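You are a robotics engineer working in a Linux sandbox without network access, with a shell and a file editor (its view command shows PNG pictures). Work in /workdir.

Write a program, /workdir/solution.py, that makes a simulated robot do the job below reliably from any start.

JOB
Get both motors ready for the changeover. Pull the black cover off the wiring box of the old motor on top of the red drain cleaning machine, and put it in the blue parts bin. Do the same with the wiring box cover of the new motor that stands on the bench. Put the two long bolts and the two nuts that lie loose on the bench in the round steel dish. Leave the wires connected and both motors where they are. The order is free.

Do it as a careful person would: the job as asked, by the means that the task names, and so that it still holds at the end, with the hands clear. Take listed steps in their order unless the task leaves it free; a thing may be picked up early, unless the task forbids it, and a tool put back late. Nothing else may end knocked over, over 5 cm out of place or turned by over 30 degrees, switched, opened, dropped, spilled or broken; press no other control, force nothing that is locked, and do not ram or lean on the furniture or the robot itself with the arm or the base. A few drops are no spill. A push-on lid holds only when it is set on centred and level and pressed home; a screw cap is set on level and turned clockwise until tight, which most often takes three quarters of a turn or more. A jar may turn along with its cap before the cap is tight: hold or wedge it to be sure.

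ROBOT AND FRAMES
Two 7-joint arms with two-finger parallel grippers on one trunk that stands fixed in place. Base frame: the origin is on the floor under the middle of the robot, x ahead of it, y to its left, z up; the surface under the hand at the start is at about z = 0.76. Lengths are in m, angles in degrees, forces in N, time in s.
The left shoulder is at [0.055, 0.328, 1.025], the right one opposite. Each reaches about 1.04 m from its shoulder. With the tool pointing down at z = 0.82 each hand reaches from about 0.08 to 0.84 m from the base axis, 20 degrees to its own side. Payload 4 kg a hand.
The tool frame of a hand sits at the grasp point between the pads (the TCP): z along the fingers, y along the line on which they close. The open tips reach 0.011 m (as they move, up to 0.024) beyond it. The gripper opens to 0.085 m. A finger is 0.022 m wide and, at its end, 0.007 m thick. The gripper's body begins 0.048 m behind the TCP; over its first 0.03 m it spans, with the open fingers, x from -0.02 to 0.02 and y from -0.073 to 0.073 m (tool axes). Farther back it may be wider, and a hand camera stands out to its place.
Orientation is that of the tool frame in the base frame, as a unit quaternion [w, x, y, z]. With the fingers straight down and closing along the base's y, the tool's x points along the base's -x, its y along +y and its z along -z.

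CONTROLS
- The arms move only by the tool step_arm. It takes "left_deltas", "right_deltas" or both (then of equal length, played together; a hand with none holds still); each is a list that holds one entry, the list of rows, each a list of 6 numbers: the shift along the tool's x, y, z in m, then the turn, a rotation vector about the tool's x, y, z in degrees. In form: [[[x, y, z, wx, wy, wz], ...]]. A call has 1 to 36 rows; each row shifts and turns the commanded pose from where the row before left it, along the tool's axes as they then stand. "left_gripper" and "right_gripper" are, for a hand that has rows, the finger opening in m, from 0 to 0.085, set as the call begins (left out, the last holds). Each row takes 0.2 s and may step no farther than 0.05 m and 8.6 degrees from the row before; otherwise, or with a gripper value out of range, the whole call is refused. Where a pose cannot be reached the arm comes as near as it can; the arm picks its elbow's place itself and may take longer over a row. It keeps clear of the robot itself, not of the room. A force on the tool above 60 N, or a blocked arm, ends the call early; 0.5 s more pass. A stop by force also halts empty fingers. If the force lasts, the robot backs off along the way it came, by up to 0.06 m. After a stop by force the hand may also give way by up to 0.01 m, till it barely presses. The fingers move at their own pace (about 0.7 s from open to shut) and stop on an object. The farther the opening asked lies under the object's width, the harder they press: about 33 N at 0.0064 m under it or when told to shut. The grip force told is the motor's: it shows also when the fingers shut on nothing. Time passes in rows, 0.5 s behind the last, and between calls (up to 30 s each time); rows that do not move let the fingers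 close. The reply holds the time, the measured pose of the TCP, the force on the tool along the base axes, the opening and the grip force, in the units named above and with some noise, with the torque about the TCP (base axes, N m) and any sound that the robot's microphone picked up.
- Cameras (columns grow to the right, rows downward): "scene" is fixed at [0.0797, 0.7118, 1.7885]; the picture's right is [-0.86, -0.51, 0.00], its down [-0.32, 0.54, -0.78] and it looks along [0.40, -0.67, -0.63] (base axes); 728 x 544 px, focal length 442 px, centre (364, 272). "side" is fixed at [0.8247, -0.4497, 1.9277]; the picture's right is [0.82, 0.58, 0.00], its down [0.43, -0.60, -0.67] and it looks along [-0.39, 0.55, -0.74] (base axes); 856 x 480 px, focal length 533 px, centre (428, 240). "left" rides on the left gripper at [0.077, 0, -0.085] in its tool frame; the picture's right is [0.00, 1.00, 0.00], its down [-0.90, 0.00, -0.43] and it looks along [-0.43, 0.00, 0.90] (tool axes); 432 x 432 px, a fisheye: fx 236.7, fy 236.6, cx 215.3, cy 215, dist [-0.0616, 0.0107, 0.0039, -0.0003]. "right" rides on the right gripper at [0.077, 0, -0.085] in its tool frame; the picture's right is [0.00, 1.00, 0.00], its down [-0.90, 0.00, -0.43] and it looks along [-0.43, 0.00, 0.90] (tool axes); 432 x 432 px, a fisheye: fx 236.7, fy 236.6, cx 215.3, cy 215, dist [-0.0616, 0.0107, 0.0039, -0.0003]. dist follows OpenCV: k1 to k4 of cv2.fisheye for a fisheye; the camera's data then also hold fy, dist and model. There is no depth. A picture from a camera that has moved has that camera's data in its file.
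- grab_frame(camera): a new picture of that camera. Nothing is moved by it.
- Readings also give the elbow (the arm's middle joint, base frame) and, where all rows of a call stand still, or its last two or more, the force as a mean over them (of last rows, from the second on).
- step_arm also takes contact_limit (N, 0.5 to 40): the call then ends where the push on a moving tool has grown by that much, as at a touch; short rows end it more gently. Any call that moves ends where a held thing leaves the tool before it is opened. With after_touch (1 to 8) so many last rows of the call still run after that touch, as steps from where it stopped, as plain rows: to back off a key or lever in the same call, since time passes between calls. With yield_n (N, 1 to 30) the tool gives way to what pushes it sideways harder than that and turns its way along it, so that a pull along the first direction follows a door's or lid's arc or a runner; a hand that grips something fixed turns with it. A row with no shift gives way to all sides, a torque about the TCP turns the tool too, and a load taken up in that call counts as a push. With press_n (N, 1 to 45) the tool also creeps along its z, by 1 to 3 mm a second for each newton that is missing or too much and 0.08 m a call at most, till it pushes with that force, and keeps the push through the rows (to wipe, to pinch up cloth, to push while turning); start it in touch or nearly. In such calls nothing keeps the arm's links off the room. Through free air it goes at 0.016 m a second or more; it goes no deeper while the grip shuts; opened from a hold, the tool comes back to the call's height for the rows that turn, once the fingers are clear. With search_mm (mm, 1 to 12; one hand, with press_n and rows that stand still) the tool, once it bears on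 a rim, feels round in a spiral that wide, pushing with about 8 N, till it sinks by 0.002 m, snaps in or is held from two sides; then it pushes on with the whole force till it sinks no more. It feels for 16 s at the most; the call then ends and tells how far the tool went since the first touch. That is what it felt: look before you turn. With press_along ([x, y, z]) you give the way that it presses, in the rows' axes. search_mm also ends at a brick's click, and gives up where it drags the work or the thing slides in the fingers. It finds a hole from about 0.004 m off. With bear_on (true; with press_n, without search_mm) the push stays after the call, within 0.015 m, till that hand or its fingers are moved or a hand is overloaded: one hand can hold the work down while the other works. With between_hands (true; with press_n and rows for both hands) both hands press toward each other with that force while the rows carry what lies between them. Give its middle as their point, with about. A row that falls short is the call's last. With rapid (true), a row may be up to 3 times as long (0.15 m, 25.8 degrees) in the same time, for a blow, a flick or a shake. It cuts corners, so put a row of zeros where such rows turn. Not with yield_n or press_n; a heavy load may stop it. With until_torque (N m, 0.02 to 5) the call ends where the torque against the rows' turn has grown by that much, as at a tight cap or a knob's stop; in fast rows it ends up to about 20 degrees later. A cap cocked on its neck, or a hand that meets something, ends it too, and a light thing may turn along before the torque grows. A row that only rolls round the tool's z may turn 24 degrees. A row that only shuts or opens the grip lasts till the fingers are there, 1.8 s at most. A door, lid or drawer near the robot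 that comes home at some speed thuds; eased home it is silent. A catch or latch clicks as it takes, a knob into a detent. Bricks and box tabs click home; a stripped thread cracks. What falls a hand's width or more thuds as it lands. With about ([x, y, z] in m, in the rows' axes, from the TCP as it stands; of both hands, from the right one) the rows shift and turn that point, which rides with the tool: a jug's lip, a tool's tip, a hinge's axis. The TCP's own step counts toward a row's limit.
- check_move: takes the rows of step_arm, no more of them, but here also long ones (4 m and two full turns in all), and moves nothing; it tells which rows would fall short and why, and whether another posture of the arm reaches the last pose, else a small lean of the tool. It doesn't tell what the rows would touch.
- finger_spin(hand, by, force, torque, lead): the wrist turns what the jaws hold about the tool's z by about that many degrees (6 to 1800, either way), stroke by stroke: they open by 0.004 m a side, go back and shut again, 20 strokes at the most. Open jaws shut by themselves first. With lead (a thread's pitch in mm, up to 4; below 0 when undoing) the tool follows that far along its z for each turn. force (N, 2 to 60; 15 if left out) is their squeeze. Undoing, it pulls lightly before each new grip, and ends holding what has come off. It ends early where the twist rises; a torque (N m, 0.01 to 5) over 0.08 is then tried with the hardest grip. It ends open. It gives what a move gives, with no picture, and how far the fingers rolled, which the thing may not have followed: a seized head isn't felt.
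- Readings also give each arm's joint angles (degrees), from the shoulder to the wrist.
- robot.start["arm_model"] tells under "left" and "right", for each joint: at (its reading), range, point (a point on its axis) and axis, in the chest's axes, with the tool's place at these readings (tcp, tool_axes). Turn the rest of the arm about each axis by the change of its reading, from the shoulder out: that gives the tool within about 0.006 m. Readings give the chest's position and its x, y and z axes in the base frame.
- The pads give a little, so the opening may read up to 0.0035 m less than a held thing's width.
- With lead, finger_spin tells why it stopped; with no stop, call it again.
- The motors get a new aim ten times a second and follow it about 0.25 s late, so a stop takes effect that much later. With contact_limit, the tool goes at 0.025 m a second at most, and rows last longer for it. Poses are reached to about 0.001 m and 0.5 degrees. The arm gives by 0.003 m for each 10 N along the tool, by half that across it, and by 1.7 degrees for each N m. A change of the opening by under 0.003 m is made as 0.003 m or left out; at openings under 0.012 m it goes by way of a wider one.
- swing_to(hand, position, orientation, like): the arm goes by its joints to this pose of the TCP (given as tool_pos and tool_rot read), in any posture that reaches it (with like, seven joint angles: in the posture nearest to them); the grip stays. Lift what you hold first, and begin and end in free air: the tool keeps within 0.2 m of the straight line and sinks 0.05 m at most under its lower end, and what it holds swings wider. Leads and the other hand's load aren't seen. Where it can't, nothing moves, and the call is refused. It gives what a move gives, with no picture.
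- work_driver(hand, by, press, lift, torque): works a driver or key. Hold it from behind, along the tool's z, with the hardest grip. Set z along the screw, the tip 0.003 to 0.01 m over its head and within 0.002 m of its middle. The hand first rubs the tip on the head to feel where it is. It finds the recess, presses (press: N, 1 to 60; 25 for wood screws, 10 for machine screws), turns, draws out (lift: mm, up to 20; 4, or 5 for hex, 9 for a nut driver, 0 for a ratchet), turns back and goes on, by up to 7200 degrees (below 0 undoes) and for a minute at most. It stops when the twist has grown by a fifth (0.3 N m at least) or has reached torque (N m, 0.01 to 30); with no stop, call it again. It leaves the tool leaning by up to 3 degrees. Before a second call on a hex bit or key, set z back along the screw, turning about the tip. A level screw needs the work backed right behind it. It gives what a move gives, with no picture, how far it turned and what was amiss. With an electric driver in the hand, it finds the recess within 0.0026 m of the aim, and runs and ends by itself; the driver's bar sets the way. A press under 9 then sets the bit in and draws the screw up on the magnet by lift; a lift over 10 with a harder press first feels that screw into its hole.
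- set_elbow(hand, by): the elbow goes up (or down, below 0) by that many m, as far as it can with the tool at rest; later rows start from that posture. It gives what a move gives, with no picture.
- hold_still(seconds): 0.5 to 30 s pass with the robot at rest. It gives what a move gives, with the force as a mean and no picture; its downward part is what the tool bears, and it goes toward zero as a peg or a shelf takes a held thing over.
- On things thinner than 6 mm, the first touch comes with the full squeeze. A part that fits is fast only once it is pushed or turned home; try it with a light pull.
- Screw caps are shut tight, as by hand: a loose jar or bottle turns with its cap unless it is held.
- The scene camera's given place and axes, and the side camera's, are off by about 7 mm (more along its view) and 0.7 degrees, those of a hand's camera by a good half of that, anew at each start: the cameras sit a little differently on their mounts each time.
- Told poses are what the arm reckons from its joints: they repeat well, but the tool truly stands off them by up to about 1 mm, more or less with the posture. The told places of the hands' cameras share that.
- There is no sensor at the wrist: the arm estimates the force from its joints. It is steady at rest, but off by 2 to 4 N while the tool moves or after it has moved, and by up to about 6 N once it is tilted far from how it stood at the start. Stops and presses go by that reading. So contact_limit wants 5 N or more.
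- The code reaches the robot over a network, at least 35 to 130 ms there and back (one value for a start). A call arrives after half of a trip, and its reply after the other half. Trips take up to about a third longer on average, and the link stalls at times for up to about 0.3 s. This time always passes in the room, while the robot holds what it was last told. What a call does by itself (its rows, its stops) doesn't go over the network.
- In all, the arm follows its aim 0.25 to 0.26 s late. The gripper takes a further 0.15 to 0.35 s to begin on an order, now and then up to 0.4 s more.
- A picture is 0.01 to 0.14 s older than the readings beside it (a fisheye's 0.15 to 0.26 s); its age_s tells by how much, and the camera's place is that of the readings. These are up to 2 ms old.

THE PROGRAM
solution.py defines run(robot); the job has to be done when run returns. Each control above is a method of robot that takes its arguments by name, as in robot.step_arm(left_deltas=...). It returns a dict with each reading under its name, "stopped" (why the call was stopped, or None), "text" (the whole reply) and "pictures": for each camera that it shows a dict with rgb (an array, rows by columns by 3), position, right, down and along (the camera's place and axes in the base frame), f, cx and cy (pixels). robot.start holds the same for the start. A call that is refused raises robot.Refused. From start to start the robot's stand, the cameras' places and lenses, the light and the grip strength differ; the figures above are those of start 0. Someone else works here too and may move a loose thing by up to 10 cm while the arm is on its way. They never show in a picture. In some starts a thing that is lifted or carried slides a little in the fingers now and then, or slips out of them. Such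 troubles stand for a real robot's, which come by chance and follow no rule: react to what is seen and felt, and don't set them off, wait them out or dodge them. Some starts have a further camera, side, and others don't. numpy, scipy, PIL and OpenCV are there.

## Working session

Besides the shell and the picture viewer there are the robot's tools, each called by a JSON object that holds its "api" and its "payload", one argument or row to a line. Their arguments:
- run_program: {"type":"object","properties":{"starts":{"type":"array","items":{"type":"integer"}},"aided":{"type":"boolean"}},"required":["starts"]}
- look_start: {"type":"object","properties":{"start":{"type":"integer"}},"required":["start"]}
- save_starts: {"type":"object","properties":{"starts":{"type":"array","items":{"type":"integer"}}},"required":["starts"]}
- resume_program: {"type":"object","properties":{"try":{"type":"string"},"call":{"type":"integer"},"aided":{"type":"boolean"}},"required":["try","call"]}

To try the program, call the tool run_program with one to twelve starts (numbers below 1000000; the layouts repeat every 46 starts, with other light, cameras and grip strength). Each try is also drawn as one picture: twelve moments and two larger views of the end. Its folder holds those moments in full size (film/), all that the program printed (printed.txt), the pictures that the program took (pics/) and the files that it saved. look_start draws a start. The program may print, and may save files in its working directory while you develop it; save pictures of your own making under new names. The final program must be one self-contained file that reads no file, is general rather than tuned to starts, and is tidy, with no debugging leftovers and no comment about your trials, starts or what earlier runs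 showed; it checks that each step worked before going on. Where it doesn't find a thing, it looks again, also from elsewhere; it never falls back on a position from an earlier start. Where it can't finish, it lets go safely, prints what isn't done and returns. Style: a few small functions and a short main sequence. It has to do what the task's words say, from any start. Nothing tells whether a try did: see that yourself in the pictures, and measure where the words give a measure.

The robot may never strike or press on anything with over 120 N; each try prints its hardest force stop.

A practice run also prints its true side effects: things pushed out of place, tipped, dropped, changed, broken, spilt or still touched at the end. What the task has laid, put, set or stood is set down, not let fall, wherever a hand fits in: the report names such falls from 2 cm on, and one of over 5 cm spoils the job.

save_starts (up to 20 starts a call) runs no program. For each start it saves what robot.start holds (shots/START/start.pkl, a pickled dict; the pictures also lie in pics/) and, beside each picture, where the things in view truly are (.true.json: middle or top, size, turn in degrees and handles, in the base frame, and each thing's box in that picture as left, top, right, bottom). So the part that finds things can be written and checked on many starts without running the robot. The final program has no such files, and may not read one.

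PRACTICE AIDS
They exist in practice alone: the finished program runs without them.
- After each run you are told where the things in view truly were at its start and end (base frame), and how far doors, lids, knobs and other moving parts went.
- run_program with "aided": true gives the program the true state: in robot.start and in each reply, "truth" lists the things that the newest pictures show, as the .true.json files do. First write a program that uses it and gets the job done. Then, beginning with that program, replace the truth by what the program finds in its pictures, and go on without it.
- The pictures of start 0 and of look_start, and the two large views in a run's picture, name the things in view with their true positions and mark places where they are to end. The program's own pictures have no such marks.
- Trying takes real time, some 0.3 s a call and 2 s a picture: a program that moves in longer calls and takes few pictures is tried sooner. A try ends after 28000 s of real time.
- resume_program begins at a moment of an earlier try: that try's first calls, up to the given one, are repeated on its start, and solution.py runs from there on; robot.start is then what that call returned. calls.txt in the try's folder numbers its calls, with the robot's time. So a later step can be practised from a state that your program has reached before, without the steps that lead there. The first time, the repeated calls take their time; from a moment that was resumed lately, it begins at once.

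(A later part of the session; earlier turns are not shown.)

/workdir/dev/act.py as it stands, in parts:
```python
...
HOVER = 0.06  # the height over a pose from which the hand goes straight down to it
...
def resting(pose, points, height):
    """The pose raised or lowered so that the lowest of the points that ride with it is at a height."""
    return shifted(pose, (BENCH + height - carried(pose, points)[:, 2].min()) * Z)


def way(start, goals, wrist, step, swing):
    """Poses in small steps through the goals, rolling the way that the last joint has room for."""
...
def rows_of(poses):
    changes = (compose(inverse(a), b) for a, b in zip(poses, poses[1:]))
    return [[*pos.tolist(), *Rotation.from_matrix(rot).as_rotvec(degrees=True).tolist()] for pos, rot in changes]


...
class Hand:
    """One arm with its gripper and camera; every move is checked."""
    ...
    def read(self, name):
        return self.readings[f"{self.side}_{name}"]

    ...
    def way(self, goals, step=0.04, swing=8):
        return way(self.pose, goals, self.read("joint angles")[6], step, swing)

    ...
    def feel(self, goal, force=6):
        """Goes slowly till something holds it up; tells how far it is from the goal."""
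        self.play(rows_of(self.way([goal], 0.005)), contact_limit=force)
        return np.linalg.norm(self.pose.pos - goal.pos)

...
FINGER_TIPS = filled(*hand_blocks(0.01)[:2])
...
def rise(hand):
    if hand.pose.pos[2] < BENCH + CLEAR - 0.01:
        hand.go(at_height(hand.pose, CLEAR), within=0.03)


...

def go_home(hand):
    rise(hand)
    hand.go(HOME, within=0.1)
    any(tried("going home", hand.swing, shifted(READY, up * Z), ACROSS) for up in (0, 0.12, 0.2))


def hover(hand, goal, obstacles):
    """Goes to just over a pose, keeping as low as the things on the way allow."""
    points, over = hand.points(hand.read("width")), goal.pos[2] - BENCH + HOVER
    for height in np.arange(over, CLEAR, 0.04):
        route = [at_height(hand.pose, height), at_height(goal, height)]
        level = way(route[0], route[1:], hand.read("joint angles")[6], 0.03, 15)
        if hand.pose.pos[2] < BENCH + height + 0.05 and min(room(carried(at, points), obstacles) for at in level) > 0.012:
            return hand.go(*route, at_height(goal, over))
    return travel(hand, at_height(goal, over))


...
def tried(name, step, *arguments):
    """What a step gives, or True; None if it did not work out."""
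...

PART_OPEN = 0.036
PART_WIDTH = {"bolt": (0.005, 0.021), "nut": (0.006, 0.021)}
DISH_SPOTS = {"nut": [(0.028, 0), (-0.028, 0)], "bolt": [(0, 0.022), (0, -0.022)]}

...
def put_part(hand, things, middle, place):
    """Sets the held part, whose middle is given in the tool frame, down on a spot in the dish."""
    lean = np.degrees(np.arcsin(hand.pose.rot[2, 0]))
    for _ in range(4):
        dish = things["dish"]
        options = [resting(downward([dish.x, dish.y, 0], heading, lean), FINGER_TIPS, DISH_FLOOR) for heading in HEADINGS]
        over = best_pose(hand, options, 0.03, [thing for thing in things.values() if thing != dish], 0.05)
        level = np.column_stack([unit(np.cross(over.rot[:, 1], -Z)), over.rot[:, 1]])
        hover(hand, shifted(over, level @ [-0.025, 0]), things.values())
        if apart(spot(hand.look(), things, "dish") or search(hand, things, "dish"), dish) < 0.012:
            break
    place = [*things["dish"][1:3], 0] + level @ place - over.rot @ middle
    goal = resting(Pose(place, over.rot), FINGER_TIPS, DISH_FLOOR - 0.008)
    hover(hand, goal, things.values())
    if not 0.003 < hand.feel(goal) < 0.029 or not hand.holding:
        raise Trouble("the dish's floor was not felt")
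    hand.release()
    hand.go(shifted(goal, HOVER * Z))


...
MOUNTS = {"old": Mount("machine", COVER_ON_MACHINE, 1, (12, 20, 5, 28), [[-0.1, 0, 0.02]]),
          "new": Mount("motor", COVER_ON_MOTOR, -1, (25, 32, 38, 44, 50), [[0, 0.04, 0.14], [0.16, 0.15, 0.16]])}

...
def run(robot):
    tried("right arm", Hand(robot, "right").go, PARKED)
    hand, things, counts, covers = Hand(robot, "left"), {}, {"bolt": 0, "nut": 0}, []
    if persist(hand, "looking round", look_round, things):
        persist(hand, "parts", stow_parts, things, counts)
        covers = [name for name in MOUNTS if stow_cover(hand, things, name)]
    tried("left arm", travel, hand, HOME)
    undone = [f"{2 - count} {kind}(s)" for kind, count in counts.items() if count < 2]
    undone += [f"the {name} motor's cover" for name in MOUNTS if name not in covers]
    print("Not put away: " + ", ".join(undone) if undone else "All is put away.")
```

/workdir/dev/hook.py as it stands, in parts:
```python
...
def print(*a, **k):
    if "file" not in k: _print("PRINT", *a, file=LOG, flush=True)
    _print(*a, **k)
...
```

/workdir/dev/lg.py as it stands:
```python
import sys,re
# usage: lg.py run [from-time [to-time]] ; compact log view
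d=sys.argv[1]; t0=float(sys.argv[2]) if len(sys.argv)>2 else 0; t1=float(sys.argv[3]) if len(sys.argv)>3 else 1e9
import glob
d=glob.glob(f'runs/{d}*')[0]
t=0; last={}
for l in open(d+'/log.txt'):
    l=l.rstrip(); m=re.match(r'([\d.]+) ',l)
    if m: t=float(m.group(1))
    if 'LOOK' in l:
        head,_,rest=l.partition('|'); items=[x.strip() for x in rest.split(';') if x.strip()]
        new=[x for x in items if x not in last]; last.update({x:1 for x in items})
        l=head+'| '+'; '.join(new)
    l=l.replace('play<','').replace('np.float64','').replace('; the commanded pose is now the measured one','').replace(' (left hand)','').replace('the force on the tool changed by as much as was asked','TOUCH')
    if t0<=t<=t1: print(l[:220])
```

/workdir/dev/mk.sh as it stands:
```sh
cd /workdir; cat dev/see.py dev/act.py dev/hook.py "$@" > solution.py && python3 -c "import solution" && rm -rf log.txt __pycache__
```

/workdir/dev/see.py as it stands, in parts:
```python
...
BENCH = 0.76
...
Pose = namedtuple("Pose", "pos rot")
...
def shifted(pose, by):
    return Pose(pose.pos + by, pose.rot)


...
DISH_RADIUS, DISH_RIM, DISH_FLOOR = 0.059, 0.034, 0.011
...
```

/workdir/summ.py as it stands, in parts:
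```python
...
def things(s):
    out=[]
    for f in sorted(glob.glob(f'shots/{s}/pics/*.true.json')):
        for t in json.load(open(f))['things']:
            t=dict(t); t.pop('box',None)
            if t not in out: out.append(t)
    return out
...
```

```bash
cd /workdir; python3 dev/lg.py 023_start19 | grep -B14 -A3 "PRINT bolt" | cut -c1-220; echo; python3 dev/lg.py 023_start22 | grep -B3 -A1 "left the tool" | cut -c1-220;  python3 dev/lg.py 023_start22 | grep -B14 -A1 "missed" | cut -c1-220
```

```text
132.7 go<hover<pick_part<tried<stow_parts<tried<persist [0.3802 0.072  0.8446] w 0.0853 0.0 F [0.6, 0.4, 1.5] q [ 67  34  40 111 -30  46  78]
    LOOK p014 pick_part<tried<stow_parts<tried<persist | 
    bolt [ 0.4609  0.0794 88.689 ] [1. 1. 1. 1. 1. 1. 1. 1. 1. 0.]
    nut [   0.4621    0.0805 -157.4796] [0.19 0.23 0.85 0.7  0.18 0.22 0.81 0.85]
    bolt [  0.3803   0.0742 -89.07  ] [1. 1. 1. 1. 1. 1. 1. 1. 1. 1.]
    bolt [ 0.2784 -0.0611 79.4134] [ 0.84 -0.11  0.89 -0.11  0.9  -0.11  0.79 -0.07 -0.    0.81]
    nut [   0.2756   -0.0432 -202.4375] [-0.09  0.02  0.79  0.85  0.86  0.79  0.01 -0.11]
    parts [('bolt', (0.3803), (0.0742), -89)]
136.2 grip<pick_part<tried<stow_parts<tried<persist [0.3803 0.0718 0.8449] w 0.036 0.1 F [0.6, 0.5, 1.5] q [ 67  33  40 111 -30  46  78]
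137.6 go<hover<pick_part<tried<stow_parts<tried<persist [0.3802 0.0733 0.8451] w 0.036 0.0 F [-0.7, 0.6, 1.5] q [ 66  33  40 111 -29  46  79]
138.3 go<pick_part<tried<stow_parts<tried<persist [0.3798 0.0746 0.8059] w 0.036 0.1 F [0.8, 0.6, 2.4] q [ 63  37  36 113 -33  40  82]
139.8 feel<pick_part<tried<stow_parts<tried<persist [0.3803 0.0742 0.7853] w 0.036 0.0 F [0.4, 0.6, 1.7] q [ 61  39  33 114 -35  37  84]
141.6 grip<pick_part<tried<stow_parts<tried<persist [0.3806 0.0742 0.7855] w 0.0095 35.7 F [0.3, 0.5, 1.9] q [ 61  39  33 114 -35  37  84]
145.2 go<hover<put_part<tried<deliver<stow_parts<tried<persist [ 0.3748 -0.0486  0.8547] w 0.0 28.0 F [1.6, 3.1, 0.3] q [ 86  50  64  95 -49  67 -22] stopped in row 15: the held thing left the tool
PRINT bolt: stopped in row 15: the held thing left the tool
146.9 go<rise<let_go<tried<deliver<stow_parts<tried<persist [ 0.3746 -0.0482  1.0205] w 0.0 27.7 F [1.2, 1.9, 0.9] q [ 88  39  72  79 -37  88 -31]
149.1 grip<let_go<tried<deliver<stow_parts<tried<persist [ 0.3747 -0.048   1.0202] w 0.0853 0.1 F [1.1, 1.9, 1.2] q [ 88  39  72  79 -37  88 -31]
152.6 go<travel<views<loose_parts<stow_parts<tried<persist [0.4522 0.1381 1.0501] w 0.0853 0.0 F [1.3, -0.8, 2.2] q [ 45  17  48  97 -39  76 103]

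    cover [-0.0061  0.0002 -0.0006  0.3969  5.6184 -0.1684] 0.5548264974933114
    bin [0.4706 0.2509 0.7334] 1.0 0.85 0.9413551579241048
    place 0.02233963159595953 0.008200938484226011 22.999999999928804
264.5 go<put_cover<tried<deliver<stow_cover [0.4704 0.2852 0.9348] w 0.0699 0.1 F [0.7, -1.2, 0.9] q [-128  -35 -129   98   -4   62  -94] stopped in row 5: the held thing left the tool
PRINT old: stopped in row 5: the held thing left the tool
265.9 go<rise<let_go<tried<deliver<stow_cover [0.47   0.2855 1.0203] w 0.0699 0.0 F [2.8, -1.4, 0.0] q [-126  -28 -126   89    0   75  -94]
--
424.7 grip<take_cover<pull_cover<tried<stow_cover [ 0.4115 -0.3153  0.8645] w 0.0802 34.3 F [-2.3, 3.8, 4.7] q [ 82  65  -1  86 112  65 -68]
426.2 feel<take_cover<pull_cover<tried<stow_cover [ 0.392  -0.3156  0.8686] w 0.0809 16.4 F [-1.9, 1.3, -3.5] q [ 83  64  -2  87 111  66 -68]
429.2 go<pull_cover<tried<stow_cover [ 0.5535 -0.1668  1.0284] w 0.0802 34.3 F [-2.2, 1.0, -4.3] q [ 62  38   3 108 132  50 -72]
432.0 go<travel<put_cover<tried<deliver<stow_cover [0.5042 0.1255 1.0236] w 0.0699 0.1 F [-0.1, 1.1, -0.3] q [-33  12 -53 118 158 -19 -79] stopped in row 8: the held thing left the tool
PRINT new: stopped in row 8: the held thing left the tool
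433.8 grip<let_go<tried<deliver<stow_cover [0.5043 0.1255 1.0235] w 0.0851 0.1 F [-0.9, 0.7, -1.1] q [-33  12 -53 118 158 -19 -79]
73.5 go<hover<pick_part<tried<stow_parts<tried<persist [0.5792 0.0397 0.8454] w 0.0851 0.0 F [1.6, -0.7, 0.4] q [ 46  52  34  70 -29  66  35]
    LOOK p009 pick_part<tried<stow_parts<tried<persist | 
    bolt [ 0.5092  0.0831 95.813 ] [0.92 0.99 0.98 0.96 1.   0.91 0.92 0.95 0.98 0.98]
    bolt [ 0.584   0.0577 86.8515] [0.99 0.89 0.36 0.45 0.09 0.26 0.07 0.21 1.   0.1 ]
    nut [  0.5797   0.0401 -23.8538] [1. 1. 1. 1. 1. 1. 1. 1.]
    bolt [ 0.4308  0.0645 91.1782] [ 0.   -0.    0.    0.    0.81  0.6   0.78  0.11 -0.    0.  ]
    nut [ 0.4204  0.0786 10.312 ] [ 1.    0.99 -0.    0.    0.    0.   -0.    1.  ]
    parts [('bolt', (0.5092), (0.0831), 96), ('nut', (0.5797), (0.0401), -24)]
77.1 grip<pick_part<tried<stow_parts<tried<persist [0.579  0.0393 0.845 ] w 0.0361 0.1 F [1.7, -0.3, -0.2] q [ 46  52  34  70 -29  66  35]
78.6 go<hover<pick_part<tried<stow_parts<tried<persist [0.5797 0.0398 0.8462] w 0.0361 0.0 F [2.9, 0.6, -2.5] q [ 46  52  34  70 -29  66  35]
79.6 go<pick_part<tried<stow_parts<tried<persist [0.5793 0.0406 0.8049] w 0.0361 0.1 F [0.9, -1.6, -0.3] q [ 46  55  34  72 -31  62  36]
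81.0 feel<pick_part<tried<stow_parts<tried<persist [0.58   0.0404 0.7859] w 0.0361 0.1 F [0.7, -0.5, 0.3] q [ 45  56  33  72 -32  60  36]
83.0 grip<pick_part<tried<stow_parts<tried<persist [0.58   0.0404 0.7859] w 0.0 28.7 F [0.7, -0.4, 0.3] q [ 45  56  33  72 -32  60  36]
84.7 grip<release<pick_part<tried<stow_parts<tried<persist [0.58   0.0404 0.786 ] w 0.008 0.0 F [0.7, -0.4, 0.3] q [ 45  56  33  72 -32  60  36]
PRINT nut: the fingers missed it
87.3 go<rise<let_go<tried<deliver<stow_parts<tried<persist [0.5794 0.0398 1.0193] w 0.008 0.1 F [1.9, -0.5, -1.1] q [ 44  44  37  51 -25  91  29]
```

```bash
cd /workdir; grep -n -E " (26[0-9]|27[0-9])\.[0-9] s" runs/023_start23/calls.txt; for r in runs/018* runs/020* runs/022* runs/023*; do echo -n "${r:5} "; grep "grip<take_cover<pull" $r/log.txt | grep -E "\[ ?0.[0-9]+ +-0.[23]" | head -1 | sed 's/.*stow_cover//; s/play.*tried//'; done
cat > dev/x5.py <<'E'

def run(robot):
    hand = Hand(robot, "left")
    print(robot.start["text"][:1500])
    for by in ([0,0,0.1],[0,0.1,0],[-0.02,0.05,0.05],[0.0,0.05,0.03]):
        print(by, robot.check_move(left_deltas=[rows_of(hand.way([shifted(hand.pose, np.array(by))], 0.03))])["text"])
    print(robot.start["arm_model"]["left"] if "arm_model" in robot.start else None)
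    try:
        r = robot.set_elbow(hand="left", by=0.1); print(r["text"][:900])
    except robot.Refused as e: print("refused", e)
E
sh dev/mk.sh dev/x5.py
```

```text
164:164 263.9 s step_arm
165:165 265.3 s step_arm
166:166 266.3 s hold_still
167:167 266.4 s grab_frame
168:168 267.8 s step_arm
169:169 268.8 s hold_still
170:170 268.9 s grab_frame
171:171 270.6 s step_arm
172:172 274.3 s step_arm
173:173 276.1 s step_arm
174:174 278.1 s step_arm
175:175 278.8 s step_arm
176:176 279.6 s step_arm
018_start100  [ 0.3636 -0.3618  0.8633] w 0.08 26.3 F [0.1, 2.1, 7.1] q [ 76  69 -19  81 122  76 -60] 
018_start13  [ 0.3618 -0.3633  0.8632] w 0.08 25.5 F [0.5, 0.2, 1.3] q [ 72  69 -23  84 129  78 -61] 
018_start14  [ 0.3587 -0.3105  0.8642] w 0.0799 28.0 F [-4.9, 0.5, 0.8] q [ 73  66 -22  93 123  81 -66] 
018_start15 018_start16  [ 0.3596 -0.2649  0.8638] w 0.08 31.7 F [-2.6, 2.8, -4.0] q [ 73  65 -22  99 122  87 -69] 
018_start17  [ 0.4109 -0.313   0.8655] w 0.0801 29.1 F [-3.2, 1.9, 0.2] q [ 86  64   7  90 115  61 -74] 
018_start18  [ 0.3634 -0.3625  0.8629] w 0.08 29.2 F [0.6, 1.9, 1.4] q [ 70  70 -27  84 130  80 -59] 
018_start19  [ 0.3638 -0.312   0.8656] w 0.08 31.7 F [0.8, 4.0, 7.4] q [ 74  67 -21  90 123  83 -64] 
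018_start20 018_start21  [ 0.3602 -0.2632  0.8623] w 0.0799 26.2 F [-2.2, 2.9, 1.0] q [ 73  64 -22 100 122  86 -70] 
020_start15 131.9  [ 0.3042 -0.3521  0.8651] w 0.08 34.3 F [-1.1, -2.4, 4.0] q [ 90  63   3  97 -52 -64  96] 
020_start19 184.6  [ 0.3634 -0.3128  0.8656] w 0.08 32.1 F [2.1, 1.1, 0.1] q [ 74  67 -21  90 122  82 -64] 
020_start22 197.0  [ 0.4113 -0.3139  0.8642] w 0.0802 33.6 F [-2.2, 0.2, 3.9] q [ 86  64   8  90 114  60 -74] 
020_start23 129.1  [ 0.3599 -0.3644  0.8638] w 0.08 27.6 F [-0.7, 2.0, 5.2] q [ 77  70 -18  79 120  77 -58] 
022_start15 231.7  [ 0.296  -0.3541  0.8617] w 0.0699 0.0 F [-5.8, -2.7, -0.3] q [ 91  64   5  98 -49 -67  92] 
022_start19 256.6  [ 0.3634 -0.3112  0.8656] w 0.08 31.4 F [1.1, 1.7, 3.0] q [ 75  67 -19  91 123  82 -66] 
023_start15  [ 0.3117 -0.3597  0.8633] w 0.08 34.7 F [-1.2, 0.5, 8.0] q [ 88  64   8 101 -38 -66  84] 
023_start16  [ 0.3609 -0.2622  0.8633] w 0.08 32.0 F [-0.9, 2.9, 2.1] q [ 86  62  -1 102 116  73 -79] 
023_start19  [ 0.3633 -0.3114  0.8659] w 0.08 31.8 F [1.8, 1.2, -0.7] q [ 88  64   2  92 112  66 -74] 
023_start20  [ 0.3099 -0.3594  0.8621] w 0.0799 35.5 F [1.1, -1.5, 1.8] q [ 85  65  -5  93 127  69 -76] 
023_start22  [ 0.4115 -0.3153  0.8645] w 0.0802 34.3 F [-2.3, 3.8, 4.7] q [ 82  65  -1  86 112  65 -68] 
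023_start23  [ 0.3598 -0.3634  0.864 ] w 0.08 28.3 F [-1.2, -0.5, 6.0] q [ 61  83 -56  77 146  98 -38] 
```

{"api": "resume_program", "payload": {
  "try": "023_start23",
  "call": 175,
  "aided": true
}}

```text
start 23: the program ran to its end; ended at 281 s after 5 calls; force stops 0; side effects: spare cover is still touched; picture: runs/024_start23/film.png
truly, at the start (base frame, m): bolt bin top [0.42, 0.2, 0.764], turned -90.0 degrees; bolt middle [0.38, 0.02, 0.769], turned -90.0 degrees; steel parts dish middle [0.39, -0.12, 0.777], turned -90.0 degrees; bolt middle [0.46, 0.03, 0.769], turned -90.0 degrees; nut middle [0.53, -0.01, 0.764], turned -90.0 degrees; nut middle [0.52, -0.1, 0.764], turned -90.0 degrees; new motor direction switch middle [0.404, -0.32, 0.909], turned to -0.0 degrees (shut -24.0, open 24.0); new motor box cover middle [0.368, -0.325, 0.862], turned -90.0 degrees; new motor reset button middle [0.466, -0.236, 0.885], slid to -0.0 (shut 0.0, open 0.003); new motor middle [0.462, -0.329, 0.838], turned -90.0 degrees; new motor pulley middle [0.48, -0.459, 0.835], turned to 0.0 degrees (shut 0.0, open 360.0); bolt bin middle [0.42, 0.2, 0.822], turned -90.0 degrees; machine cord middle [0.667, -0.299, 0.846]; old motor hose barb middle [0.75, 0.161, 1.211], turned to -0.0 degrees (shut 0.0, open 3.0); old motor box cover middle [0.736, 0.107, 1.261], turned -96.0 degrees
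truly, at the end (base frame, m): bolt bin top [0.42, 0.2, 0.764], turned -90.0 degrees; bolt middle [0.395, -0.145, 0.78], turned -1.0 degrees; steel parts dish middle [0.39, -0.12, 0.777], turned -90.0 degrees; bolt middle [0.395, -0.1, 0.78], turned -1.0 degrees; nut middle [0.363, -0.123, 0.775], turned -60.0 degrees; nut middle [0.419, -0.121, 0.775], turned -46.0 degrees; new motor box cover middle [0.349, -0.32, 0.883], turned -90.0 degrees; new motor direction switch middle [0.404, -0.32, 0.909], turned to -0.0 degrees (shut -24.0, open 24.0); new motor middle [0.462, -0.329, 0.838], turned -90.0 degrees; new motor reset button middle [0.465, -0.236, 0.885], slid to -0.0 (shut 0.0, open 0.003); new motor pulley middle [0.48, -0.459, 0.835], turned to 0.0 degrees (shut 0.0, open 360.0); nut driver middle [0.35, -0.61, 0.775], turned -90.0 degrees; machine cord middle [0.667, -0.299, 0.846]; machine plug middle [0.645, -0.539, 0.772], turned 180.0 degrees
truly, parts that move: new motor direction switch turns from -24 (shut) to 24 (open) degrees: -0 at the start, -0 to -0 on the way, -0 at the end; new motor reset button slides from 0 (shut) to 3 (open) mm: -0 at the start, -0 to -0 on the way, -0 at the end; new motor pulley turns from 0 (shut) to 360 (open) degrees: 0 at the start, 0 to 0 on the way, 0 at the end; old motor hose barb turns from 0 (shut) to 3 (open) degrees: -0 at the start, -0 to -0 on the way, 0 at the end; old motor direction switch turns from -24 (shut) to 24 (open) degrees: 0 at the start, 0 to 0 on the way, 0 at the end; motor plate turns from 0 (shut) to 0 (open) degrees: -0 at the start, -0 to -0 on the way, -0 at the end; folding handle turns from 0 (shut) to 180 (open) degrees: -0 at the start, -0 to -0 on the way, -0 at the end; guard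 clip bar turns from 0 (shut) to 0 (open) degrees: -0 at the start, -0 to -0 on the way, -0 at the end

left_elbow: [0.28, -0.0271, 1.0582]
left hand out of reach, approached as far as the arm can: row 1 (row 1: the arm would meet the other arm; short by 0.01 m and 0.0 degrees)
right_tool_pos: [0.3294, -0.5505, 1.1498]
right_tool_rot: [0.002, 0.0, 1.0, 0.0]
right_wrist_force: [0.0, 0.2, 0.8]
right_wrist_torque: [-0.26, -0.03, -0.07]
right_width: 0.0853
right_grasp_force: 0.0
right_joint angles: [-161.2, -16.7, -96.9, 81.3, -16.9, 96.3, -117.9]
right_elbow: [0.1761, -0.2768, 1.4261]
left joints allow a turn about the tool's z of: [230.0, -160.0]
chest position: [0.0, -0.0001, 1.0249]
chest axes: [[1.0, 0.0, 0.0], [0.0, 1.0, 0.0], [0.0, 0.0, 1.0]]
[0, 0, 0.1] left hand would fall short: row 1, 2, 3, 4 (row 1: the arm would meet the other arm; short by 0.025 m and 0.0 degrees; no clear posture reaches the last pose from here; it does with the tool turned by [-7.0, -9.0, -10.0] degrees about the base axes)
[0, 0.1, 0] every row is in reach
[-0.02, 0.05, 0.05] every row is in reach
[0.0, 0.05, 0.03] every row is in reach
{'at': [-106.58, -14.63, -83.38, 89.77, -14.51, 91.87, -157.1], 'range': [[-175.0, 175.0], [-126.0, 126.0], [-175.0, 175.0], [2.0, 145.0], [-175.0, 175.0], [-117.0, 117.0], [-175.0, 175.0]], 'point': [[0.06, 0.33, -0.1284], [0.0548, 0.3285, 0.0], [0.0639, 0.2757, 0.2036], [0.0815, 0.2191, 0.4055], [0.2758, 0.2946, 0.4108], [0.3734, 0.3357, 0.4143], [0.3735, 0.3356, 0.2468]], 'axis': [[0.0, 0.0, -1.0], [-0.9584, -0.2853, 0.0], [0.0721, -0.2421, 0.9676], [-0.3847, 0.8883, 0.251], [0.9205, 0.3894, 0.033], [-0.3896, 0.921, 0.0005], [0.0001, 0.0007, -1.0]], 'slides': [False, False, False, False, False, False, False], 'tcp': [0.3735, 0.3357, 0.1048], 'tool_axes': [[-1.0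, -0.0004, -0.0001], [-0.0004, 1.0, 0.0007], [0.0001, 0.0007, -1.0]]}
clock: 280.8
left_tool_pos: [0.3406, -0.358, 0.8852]
left_tool_rot: [0.32, -0.439, 0.637, -0.547]
left_wrist_force: [-1.1, -0.1, 2.2]
left_wrist_torque: [0.28, 0.45, 0.08]
left_width: 0.08
left_grasp_force: 27.7
left_joint angles: [69.3, 72.5, -39.0, 79.5, 128.5, 90.4, -47.9]
left_elbow: [0.2079, -0.0419, 1.155]
right_tool_pos: [0.3294, -0.5505, 1.1498]
right_tool_rot: [0.002, 0.0, 1.0, 0.0]
right_wrist_force: [0.0, 0.2, 0.8]
right_wrist_torque: [-0.26, -0.02, -0.06]
right_width: 0.0853
right_grasp_force: 0.0
right_joint angles: [-161.2, -16.7, -96.9, 81.3, -16.9, 96.3, -117.9]
right_elbow: [0.1761, -0.2768, 1.4261]
chest position: [0.0, -0.0001, 1.0249]
chest axes: [[1.0, 0.0, 0.0], [0.0, 1.0, 0.0], [0.0, 0.0, 1.0]]
```

```bash
cd /workdir; python3 - <<'E'
def sub(s,a,b):
    assert s.count(a)==1,(s.count(a),a)
    return s.replace(a,b)
s=open('dev/act.py').read()
s=sub(s,"(25, 32, 38, 44, 50), [[0, 0.04, 0.14], [0.16, 0.15, 0.16]]","(38, 44, 50, 30), [[0, 0.06, 0.14], [0.16, 0.15, 0.16]]")
s=sub(s,'''def go_home(hand):
    rise(hand)
''','''def go_home(hand):
    any(tried("rising", rise, hand) for _ in range(2))
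''')
s=sub(s,'''def hover(hand, goal, obstacles):
    """Goes to just over a pose, keeping as low as the things on the way allow."""
    points, over = hand.points(hand.read("width")), goal.pos[2] - BENCH + HOVER
''','''def hover(hand, goal, obstacles, gap=HOVER):
    """Goes to just over a pose, keeping as low as the things on the way allow."""
    points, over = hand.points(hand.read("width")), goal.pos[2] - BENCH + gap
''')
s=sub(s,"hover(hand, shifted(over, level @ [-0.025, 0]), things.values())","hover(hand, shifted(over, level @ [-0.025, 0]), things.values(), OVER_DISH)")
s=sub(s,'''    goal = resting(Pose(place, over.rot), FINGER_TIPS, DISH_FLOOR - 0.008)
    hover(hand, goal, things.values())
    if not 0.003 < hand.feel(goal) < 0.029 or not hand.holding:
''','''    goal = resting(Pose(place, over.rot), FINGER_TIPS, DISH_FLOOR)
    hover(hand, goal, things.values(), OVER_DISH)
    if not 0.003 < hand.feel(shifted(goal, -0.008 * Z)) < 0.029 or not hand.holding:
''')
s=sub(s,'''PART_OPEN = 0.036
''','''PART_OPEN = 0.036
OVER_DISH = 0.039  # the height over the dish's floor at which a part is carried in
''')
s=sub(s,'''"Not put away: "''','''"Not known to be put away: "''')
open('dev/act.py','w').write(s)
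E
sh dev/mk.sh
```

```text
(no output)
```

{"api": "run_program", "payload": {
  "starts": [23,24,25,26,27,28],
  "aided": true
}}

```text
start 23: the program ran to its end; ended at 300 s after 187 calls; force stops 0; side effects: none; picture: runs/025_start23/film.png
truly, at the start (base frame, m): bolt bin top [0.42, 0.2, 0.764], turned -90.0 degrees; bolt middle [0.38, 0.02, 0.769], turned -90.0 degrees; steel parts dish middle [0.39, -0.12, 0.777], turned -90.0 degrees; bolt middle [0.46, 0.03, 0.769], turned -90.0 degrees; nut middle [0.53, -0.01, 0.764], turned -90.0 degrees; nut middle [0.52, -0.1, 0.764], turned -90.0 degrees; new motor direction switch middle [0.404, -0.32, 0.909], turned to -0.0 degrees (shut -24.0, open 24.0); new motor box cover middle [0.368, -0.325, 0.862], turned -90.0 degrees; new motor reset button middle [0.466, -0.236, 0.885], slid to -0.0 (shut 0.0, open 0.003); new motor middle [0.462, -0.329, 0.838], turned -90.0 degrees; new motor pulley middle [0.48, -0.459, 0.835], turned to 0.0 degrees (shut 0.0, open 360.0); bolt bin middle [0.42, 0.2, 0.822], turned -90.0 degrees; machine cord middle [0.667, -0.299, 0.846]; old motor hose barb middle [0.75, 0.161, 1.211], turned to -0.0 degrees (shut 0.0, open 3.0); old motor box cover middle [0.736, 0.107, 1.261], turned -96.0 degrees
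truly, at the end (base frame, m): bolt bin top [0.42, 0.2, 0.764], turned -90.0 degrees; bolt middle [0.408, -0.136, 0.78], turned 44.0 degrees; steel parts dish middle [0.39, -0.12, 0.777], turned -90.0 degrees; bolt middle [0.379, -0.102, 0.78], turned 44.0 degrees; nut middle [0.372, -0.139, 0.775], turned -14.0 degrees; nut middle [0.411, -0.101, 0.775], turned -1.0 degrees; bolt bin middle [0.42, 0.2, 0.822], turned -90.0 degrees; new motor pulley middle [0.48, -0.459, 0.835], turned to 0.0 degrees (shut 0.0, open 360.0); new motor box cover middle [0.417, 0.2, 0.774], turned -90.0 degrees; old motor box cover middle [0.419, 0.199, 0.767], turned -91.0 degrees; nut driver middle [0.35, -0.61, 0.775], turned -90.0 degrees; old motor hose barb middle [0.75, 0.161, 1.211], turned to 0.0 degrees (shut 0.0, open 3.0); new motor middle [0.462, -0.329, 0.838], turned -90.0 degrees; green wire middle [0.746, 0.114, 1.246]; black wire middle [0.742, 0.092, 1.246]; white wire middle [0.751, 0.092, 1.237]
truly, parts that move: new motor direction switch turns from -24 (shut) to 24 (open) degrees: -0 at the start, -0 to -0 on the way, -0 at the end; new motor reset button slides from 0 (shut) to 3 (open) mm: -0 at the start, -0 to -0 on the way, -0 at the end; new motor pulley turns from 0 (shut) to 360 (open) degrees: 0 at the start, 0 to 0 on the way, 0 at the end; old motor hose barb turns from 0 (shut) to 3 (open) degrees: -0 at the start, -0 to -0 on the way, 0 at the end; old motor direction switch turns from -24 (shut) to 24 (open) degrees: 0 at the start, 0 to 0 on the way, 0 at the end; motor plate turns from 0 (shut) to 0 (open) degrees: -0 at the start, -0 to -0 on the way, -0 at the end; pliers handle turns from 0 (shut) to 28 (open) degrees: 0 at the start, 0 to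 0 on the way, 0 at the end; folding handle turns from 0 (shut) to 180 (open) degrees: -0 at the start, -0 to -0 on the way, -0 at the end
All is put away.

start 24: the program ran to its end; ended at 313 s after 187 calls; force stops 0; side effects: none; picture: runs/025_start24/film.png
truly, at the start (base frame, m): bolt bin top [0.42, 0.25, 0.764], turned -90.0 degrees; bolt middle [0.38, 0.07, 0.769], turned -90.0 degrees; steel parts dish middle [0.39, -0.07, 0.777], turned -90.0 degrees; bolt middle [0.46, 0.08, 0.769], turned -90.0 degrees; nut middle [0.53, 0.04, 0.764], turned -90.0 degrees; nut middle [0.52, -0.05, 0.764], turned -90.0 degrees; new motor direction switch middle [0.404, -0.27, 0.909], turned to -0.0 degrees (shut -24.0, open 24.0); new motor box cover middle [0.368, -0.275, 0.862], turned -90.0 degrees; new motor reset button middle [0.466, -0.186, 0.885], slid to -0.0 (shut 0.0, open 0.003); new motor middle [0.462, -0.279, 0.838], turned -90.0 degrees; new motor pulley middle [0.48, -0.409, 0.835], turned to 0.0 degrees (shut 0.0, open 360.0); bolt bin middle [0.42, 0.25, 0.822], turned -90.0 degrees; machine cord middle [0.667, -0.249, 0.846]; old motor box cover middle [0.736, 0.157, 1.261], turned -96.0 degrees; nut driver middle [0.35, -0.56, 0.775], turned -90.0 degrees
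truly, at the end (base frame, m): bolt bin top [0.42, 0.25, 0.764], turned -90.0 degrees; bolt middle [0.412, -0.08, 0.78], turned 44.0 degrees; steel parts dish middle [0.39, -0.07, 0.777], turned -90.0 degrees; bolt middle [0.379, -0.051, 0.78], turned 44.0 degrees; nut middle [0.371, -0.088, 0.775], turned -15.0 degrees; nut middle [0.411, -0.049, 0.775], turned -1.0 degrees; bolt bin middle [0.42, 0.25, 0.822], turned -90.0 degrees; new motor box cover middle [0.42, 0.246, 0.774], turned -90.0 degrees; old motor box cover middle [0.422, 0.248, 0.767], turned -90.0 degrees; new motor direction switch middle [0.404, -0.27, 0.909], turned to -0.0 degrees (shut -24.0, open 24.0); new motor pulley middle [0.48, -0.409, 0.835], turned to 0.0 degrees (shut 0.0, open 360.0); nut driver middle [0.35, -0.56, 0.775], turned -90.0 degrees; new motor blue wire middle [0.379, -0.298, 0.828]; green wire middle [0.746, 0.163, 1.245]; black wire middle [0.742, 0.142, 1.246]; white wire middle [0.751, 0.141, 1.236]
truly, parts that move: new motor direction switch turns from -24 (shut) to 24 (open) degrees: -0 at the start, -0 to -0 on the way, -0 at the end; new motor reset button slides from 0 (shut) to 3 (open) mm: -0 at the start, -0 to -0 on the way, -0 at the end; new motor pulley turns from 0 (shut) to 360 (open) degrees: 0 at the start, 0 to 0 on the way, 0 at the end; old motor direction switch turns from -24 (shut) to 24 (open) degrees: 0 at the start, 0 to 0 on the way, 0 at the end; motor plate turns from 0 (shut) to 0 (open) degrees: -0 at the start, -0 to -0 on the way, -0 at the end; guard clip bar turns from 0 (shut) to 0 (open) degrees: -0 at the start, -0 to -0 on the way, -0 at the end; pliers handle turns from 0 (shut) to 28 (open) degrees: 0 at the start, 0 to 0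 on the way, 0 at the end; folding handle turns from 0 (shut) to 180 (open) degrees: -0 at the start, -0 to -0 on the way, -0 at the end
All is put away.

start 25: the program ran to its end; ended at 319 s after 188 calls; force stops 0; side effects: none; picture: runs/025_start25/film.png
truly, at the start (base frame, m): bolt bin top [0.37, 0.2, 0.764], turned -90.0 degrees; bolt middle [0.33, 0.02, 0.769], turned -90.0 degrees; steel parts dish middle [0.34, -0.12, 0.777], turned -90.0 degrees; bolt middle [0.41, 0.03, 0.769], turned -90.0 degrees; nut middle [0.48, -0.01, 0.764], turned -90.0 degrees; nut middle [0.47, -0.1, 0.764], turned -90.0 degrees; new motor reset button middle [0.416, -0.236, 0.885], slid to -0.0 (shut 0.0, open 0.003); new motor box cover middle [0.318, -0.325, 0.862], turned -90.0 degrees; new motor middle [0.412, -0.329, 0.838], turned -90.0 degrees; new motor pulley middle [0.43, -0.459, 0.835], turned to 0.0 degrees (shut 0.0, open 360.0); bolt bin middle [0.37, 0.2, 0.822], turned -90.0 degrees; machine cord middle [0.617, -0.299, 0.846]; old motor hose barb middle [0.7, 0.161, 1.211], turned to -0.0 degrees (shut 0.0, open 3.0); old motor box cover middle [0.686, 0.107, 1.261], turned -96.0 degrees; air hose end middle [0.58, 0.411, 0.765], turned 103.0 degrees
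truly, at the end (base frame, m): bolt bin top [0.37, 0.2, 0.764], turned -90.0 degrees; bolt middle [0.358, -0.132, 0.78], turned 44.0 degrees; steel parts dish middle [0.34, -0.12, 0.777], turned -90.0 degrees; bolt middle [0.328, -0.101, 0.78], turned 44.0 degrees; nut middle [0.318, -0.14, 0.775], turned -1.0 degrees; nut middle [0.36, -0.099, 0.775], turned -1.0 degrees; new motor direction switch middle [0.354, -0.32, 0.909], turned to 0.0 degrees (shut -24.0, open 24.0); new motor pulley middle [0.43, -0.459, 0.835], turned to -0.0 degrees (shut 0.0, open 360.0); bolt bin middle [0.37, 0.2, 0.822], turned -90.0 degrees; old motor hose barb middle [0.7, 0.161, 1.211], turned to 0.0 degrees (shut 0.0, open 3.0); new motor box cover middle [0.372, 0.198, 0.774], turned -92.0 degrees; old motor box cover middle [0.371, 0.201, 0.767], turned -91.0 degrees; new motor blue wire middle [0.329, -0.348, 0.828]; nut driver middle [0.3, -0.61, 0.775], turned -90.0 degrees; green wire middle [0.696, 0.114, 1.246]; new motor middle [0.412, -0.329, 0.838], turned -90.0 degrees
truly, parts that move: new motor reset button slides from 0 (shut) to 3 (open) mm: -0 at the start, -0 to -0 on the way, -0 at the end; new motor pulley turns from 0 (shut) to 360 (open) degrees: 0 at the start, 0 to 0 on the way, -0 at the end; old motor hose barb turns from 0 (shut) to 3 (open) degrees: -0 at the start, -0 to -0 on the way, 0 at the end; old motor direction switch turns from -24 (shut) to 24 (open) degrees: 0 at the start, 0 to 0 on the way, 0 at the end; motor plate turns from 0 (shut) to 0 (open) degrees: -0 at the start, -0 to -0 on the way, -0 at the end; pliers handle turns from 0 (shut) to 28 (open) degrees: 0 at the start, 0 to 0 on the way, 0 at the end; new motor hose barb turns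 from 0 (shut) to 3 (open) degrees: -0 at the start, -0 to -0 on the way, -0 at the end; folding handle turns from 0 (shut) to 180 (open) degrees: -0 at the start, -0 to -0 on the way, -0 at the end
All is put away.

start 26: the program ran to its end; ended at 313 s after 187 calls; force stops 0; side effects: none; picture: runs/025_start26/film.png
truly, at the start (base frame, m): bolt bin top [0.42, 0.3, 0.764], turned -90.0 degrees; bolt middle [0.38, 0.12, 0.769], turned -90.0 degrees; steel parts dish middle [0.39, -0.02, 0.777], turned -90.0 degrees; bolt middle [0.46, 0.13, 0.769], turned -90.0 degrees; nut middle [0.53, 0.09, 0.764], turned -90.0 degrees; nut middle [0.52, 0.0, 0.764], turned -90.0 degrees; new motor direction switch middle [0.404, -0.22, 0.909], turned to -0.0 degrees (shut -24.0, open 24.0); new motor box cover middle [0.368, -0.225, 0.862], turned -90.0 degrees; new motor pulley middle [0.48, -0.359, 0.835], turned to 0.0 degrees (shut 0.0, open 360.0); new motor reset button middle [0.466, -0.136, 0.885], slid to -0.0 (shut 0.0, open 0.003); new motor middle [0.462, -0.229, 0.838], turned -90.0 degrees; bolt bin middle [0.42, 0.3, 0.822], turned -90.0 degrees; nut driver middle [0.35, -0.51, 0.775], turned -90.0 degrees; old motor box cover middle [0.736, 0.207, 1.261], turned -96.0 degrees; front motor bolt middle [0.773, 0.202, 1.157], turned -96.0 degrees; machine cord middle [0.667, -0.199, 0.846]
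truly, at the end (base frame, m): bolt bin top [0.42, 0.3, 0.764], turned -90.0 degrees; bolt middle [0.409, -0.032, 0.78], turned 44.0 degrees; steel parts dish middle [0.39, -0.02, 0.777], turned -90.0 degrees; bolt middle [0.378, -0.001, 0.78], turned 44.0 degrees; nut middle [0.372, -0.039, 0.775], turned -15.0 degrees; nut middle [0.41, 0.001, 0.775], turned -14.0 degrees; bolt bin middle [0.42, 0.3, 0.822], turned -90.0 degrees; new motor box cover middle [0.42, 0.302, 0.774], turned -91.0 degrees; old motor box cover middle [0.42, 0.298, 0.767], turned -89.0 degrees; nut driver middle [0.35, -0.51, 0.775], turned -90.0 degrees; new motor pulley middle [0.48, -0.359, 0.835], turned to 0.0 degrees (shut 0.0, open 360.0); green wire middle [0.746, 0.214, 1.245]; black wire middle [0.742, 0.192, 1.246]; white wire middle [0.751, 0.192, 1.236]; black wire terminal middle [0.751, 0.23, 1.271], turned -53.0 degrees; new motor direction switch middle [0.404, -0.22, 0.909], turned to 0.0 degrees (shut -24.0, open 24.0)
truly, parts that move: new motor direction switch turns from -24 (shut) to 24 (open) degrees: -0 at the start, -0 to -0 on the way, 0 at the end; new motor pulley turns from 0 (shut) to 360 (open) degrees: 0 at the start, 0 to 0 on the way, 0 at the end; new motor reset button slides from 0 (shut) to 3 (open) mm: -0 at the start, -0 to -0 on the way, -0 at the end; old motor direction switch turns from -24 (shut) to 24 (open) degrees: 0 at the start, 0 to 0 on the way, 0 at the end; motor plate turns from 0 (shut) to 0 (open) degrees: -0 at the start, -0 to -0 on the way, -0 at the end; guard clip bar turns from 0 (shut) to 0 (open) degrees: -0 at the start, -0 to -0 on the way, -0 at the end; pliers handle turns from 0 (shut) to 28 (open) degrees: 0 at the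 start, 0 to 0 on the way, 0 at the end; folding handle turns from 0 (shut) to 180 (open) degrees: -0 at the start, -0 to -0 on the way, -0 at the end
All is put away.

start 27: the program ran to its end; ended at 428 s after 273 calls; force stops 0; side effects: none; picture: runs/025_start27/film.png
truly, at the start (base frame, m): bolt bin top [0.47, 0.25, 0.764], turned -90.0 degrees; bolt middle [0.43, 0.07, 0.769], turned -90.0 degrees; steel parts dish middle [0.44, -0.07, 0.777], turned -90.0 degrees; bolt middle [0.51, 0.08, 0.769], turned -90.0 degrees; nut middle [0.58, 0.04, 0.764], turned -90.0 degrees; nut middle [0.57, -0.05, 0.764], turned -90.0 degrees; new motor direction switch middle [0.454, -0.27, 0.909], turned to -0.0 degrees (shut -24.0, open 24.0); new motor box cover middle [0.418, -0.275, 0.862], turned -90.0 degrees; new motor reset button middle [0.516, -0.186, 0.885], slid to -0.0 (shut 0.0, open 0.003); new motor middle [0.512, -0.279, 0.838], turned -90.0 degrees; new motor pulley middle [0.53, -0.409, 0.835], turned to 0.0 degrees (shut 0.0, open 360.0); bolt bin middle [0.47, 0.25, 0.822], turned -90.0 degrees; nut driver middle [0.4, -0.56, 0.775], turned -90.0 degrees
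truly, at the end (base frame, m): bolt bin top [0.47, 0.25, 0.764], turned -90.0 degrees; new motor cover clip middle [0.414, -0.275, 0.827], turned to -0.0 degrees (shut 0.0, open 0.0); bolt middle [0.46, -0.083, 0.78], turned 44.0 degrees; steel parts dish middle [0.44, -0.07, 0.777], turned -90.0 degrees; bolt middle [0.427, -0.054, 0.78], turned 43.0 degrees; nut middle [0.42, -0.091, 0.775], turned -14.0 degrees; nut middle [0.46, -0.051, 0.775], turned -14.0 degrees; bolt bin middle [0.47, 0.25, 0.822], turned -90.0 degrees; new motor box cover middle [0.465, 0.245, 0.774], turned -91.0 degrees; old motor box cover middle [0.472, 0.245, 0.767], turned -90.0 degrees; nut driver middle [0.4, -0.56, 0.775], turned -90.0 degrees; new motor direction switch middle [0.454, -0.27, 0.909], turned to 0.0 degrees (shut -24.0, open 24.0); new motor pulley middle [0.53, -0.409, 0.835], turned to -0.0 degrees (shut 0.0, open 360.0); new motor blue wire middle [0.429, -0.298, 0.828]
truly, parts that move: new motor direction switch turns from -24 (shut) to 24 (open) degrees: -0 at the start, -0 to -0 on the way, 0 at the end; new motor reset button slides from 0 (shut) to 3 (open) mm: -0 at the start, -0 to -0 on the way, -0 at the end; new motor pulley turns from 0 (shut) to 360 (open) degrees: 0 at the start, 0 to 0 on the way, -0 at the end; old motor direction switch turns from -24 (shut) to 24 (open) degrees: 0 at the start, 0 to 0 on the way, 0 at the end; pliers handle turns from 0 (shut) to 28 (open) degrees: 0 at the start, 0 to 0 on the way, 0 at the end; new motor hose barb turns from 0 (shut) to 3 (open) degrees: -0 at the start, -0 to -0 on the way, -0 at the end; folding handle turns from 0 (shut) to 180 (open) degrees: -0 at the start, -0 to -0 on the way, -0 at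 the end; guard clip bar turns from 0 (shut) to 0 (open) degrees: -0 at the start, -0 to -0 on the way, -0 at the end
new: stopped in row 6 (left hand): the held thing left the tool; the commanded pose is now the measured one
new: stopped in row 4 (left hand): the held thing left the tool; the commanded pose is now the measured one
new: stopped in row 4 (left hand): the held thing left the tool; the commanded pose is now the measured one
new: the cover did not get to the bin's floor
new: no cover is to be seen
Not known to be put away: the new motor's cover

start 28: the program ran to its end; ended at 317 s after 187 calls; force stops 0; side effects: none; picture: runs/025_start28/film.png
truly, at the start (base frame, m): bolt bin top [0.42, 0.2, 0.764], turned -90.0 degrees; bolt middle [0.38, 0.02, 0.769], turned -90.0 degrees; steel parts dish middle [0.39, -0.12, 0.777], turned -90.0 degrees; bolt middle [0.46, 0.03, 0.769], turned -90.0 degrees; nut middle [0.53, -0.01, 0.764], turned -90.0 degrees; nut middle [0.52, -0.1, 0.764], turned -90.0 degrees; new motor direction switch middle [0.404, -0.32, 0.909], turned to -0.0 degrees (shut -24.0, open 24.0); new motor box cover middle [0.368, -0.325, 0.862], turned -90.0 degrees; new motor reset button middle [0.466, -0.236, 0.885], slid to -0.0 (shut 0.0, open 0.003); new motor middle [0.462, -0.329, 0.838], turned -90.0 degrees; new motor pulley middle [0.48, -0.459, 0.835], turned to 0.0 degrees (shut 0.0, open 360.0); bolt bin middle [0.42, 0.2, 0.822], turned -90.0 degrees; machine cord middle [0.667, -0.299, 0.846]; old motor box cover middle [0.736, 0.107, 1.261], turned -96.0 degrees
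truly, at the end (base frame, m): bolt bin top [0.42, 0.2, 0.764], turned -90.0 degrees; bolt middle [0.411, -0.133, 0.78], turned 44.0 degrees; steel parts dish middle [0.39, -0.12, 0.777], turned -90.0 degrees; bolt middle [0.378, -0.104, 0.78], turned 44.0 degrees; nut middle [0.373, -0.14, 0.775], turned -15.0 degrees; nut middle [0.412, -0.1, 0.775], turned -45.0 degrees; new motor direction switch middle [0.404, -0.32, 0.909], turned to -0.0 degrees (shut -24.0, open 24.0); bolt bin middle [0.42, 0.2, 0.822], turned -90.0 degrees; new motor pulley middle [0.48, -0.459, 0.835], turned to -0.0 degrees (shut 0.0, open 360.0); new motor box cover middle [0.422, 0.197, 0.774], turned -90.0 degrees; old motor box cover middle [0.419, 0.195, 0.767], turned -89.0 degrees; new motor blue wire middle [0.379, -0.348, 0.828]; nut driver middle [0.35, -0.61, 0.775], turned -90.0 degrees; new motor middle [0.462, -0.329, 0.838], turned -90.0 degrees; green wire middle [0.746, 0.114, 1.245]; black wire terminal middle [0.751, 0.13, 1.271], turned -53.0 degrees
truly, parts that move: new motor direction switch turns from -24 (shut) to 24 (open) degrees: -0 at the start, -0 to -0 on the way, -0 at the end; new motor reset button slides from 0 (shut) to 3 (open) mm: -0 at the start, -0 to -0 on the way, -0 at the end; new motor pulley turns from 0 (shut) to 360 (open) degrees: 0 at the start, 0 to 0 on the way, -0 at the end; old motor direction switch turns from -24 (shut) to 24 (open) degrees: 0 at the start, 0 to 0 on the way, 0 at the end; old motor reset button slides from 0 (shut) to 3 (open) mm: -0 at the start, -0 to -0 on the way, -0 at the end; pliers handle turns from 0 (shut) to 28 (open) degrees: 0 at the start, 0 to 0 on the way, 0 at the end; folding handle turns from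 0 (shut) to 180 (open) degrees: -0 at the start, -0 to -0 on the way, -0 at the end; guard clip bar turns from 0 (shut) to 0 (open) degrees: -0 at the start, -0 to -0 on the way, -0 at the end
All is put away.
```

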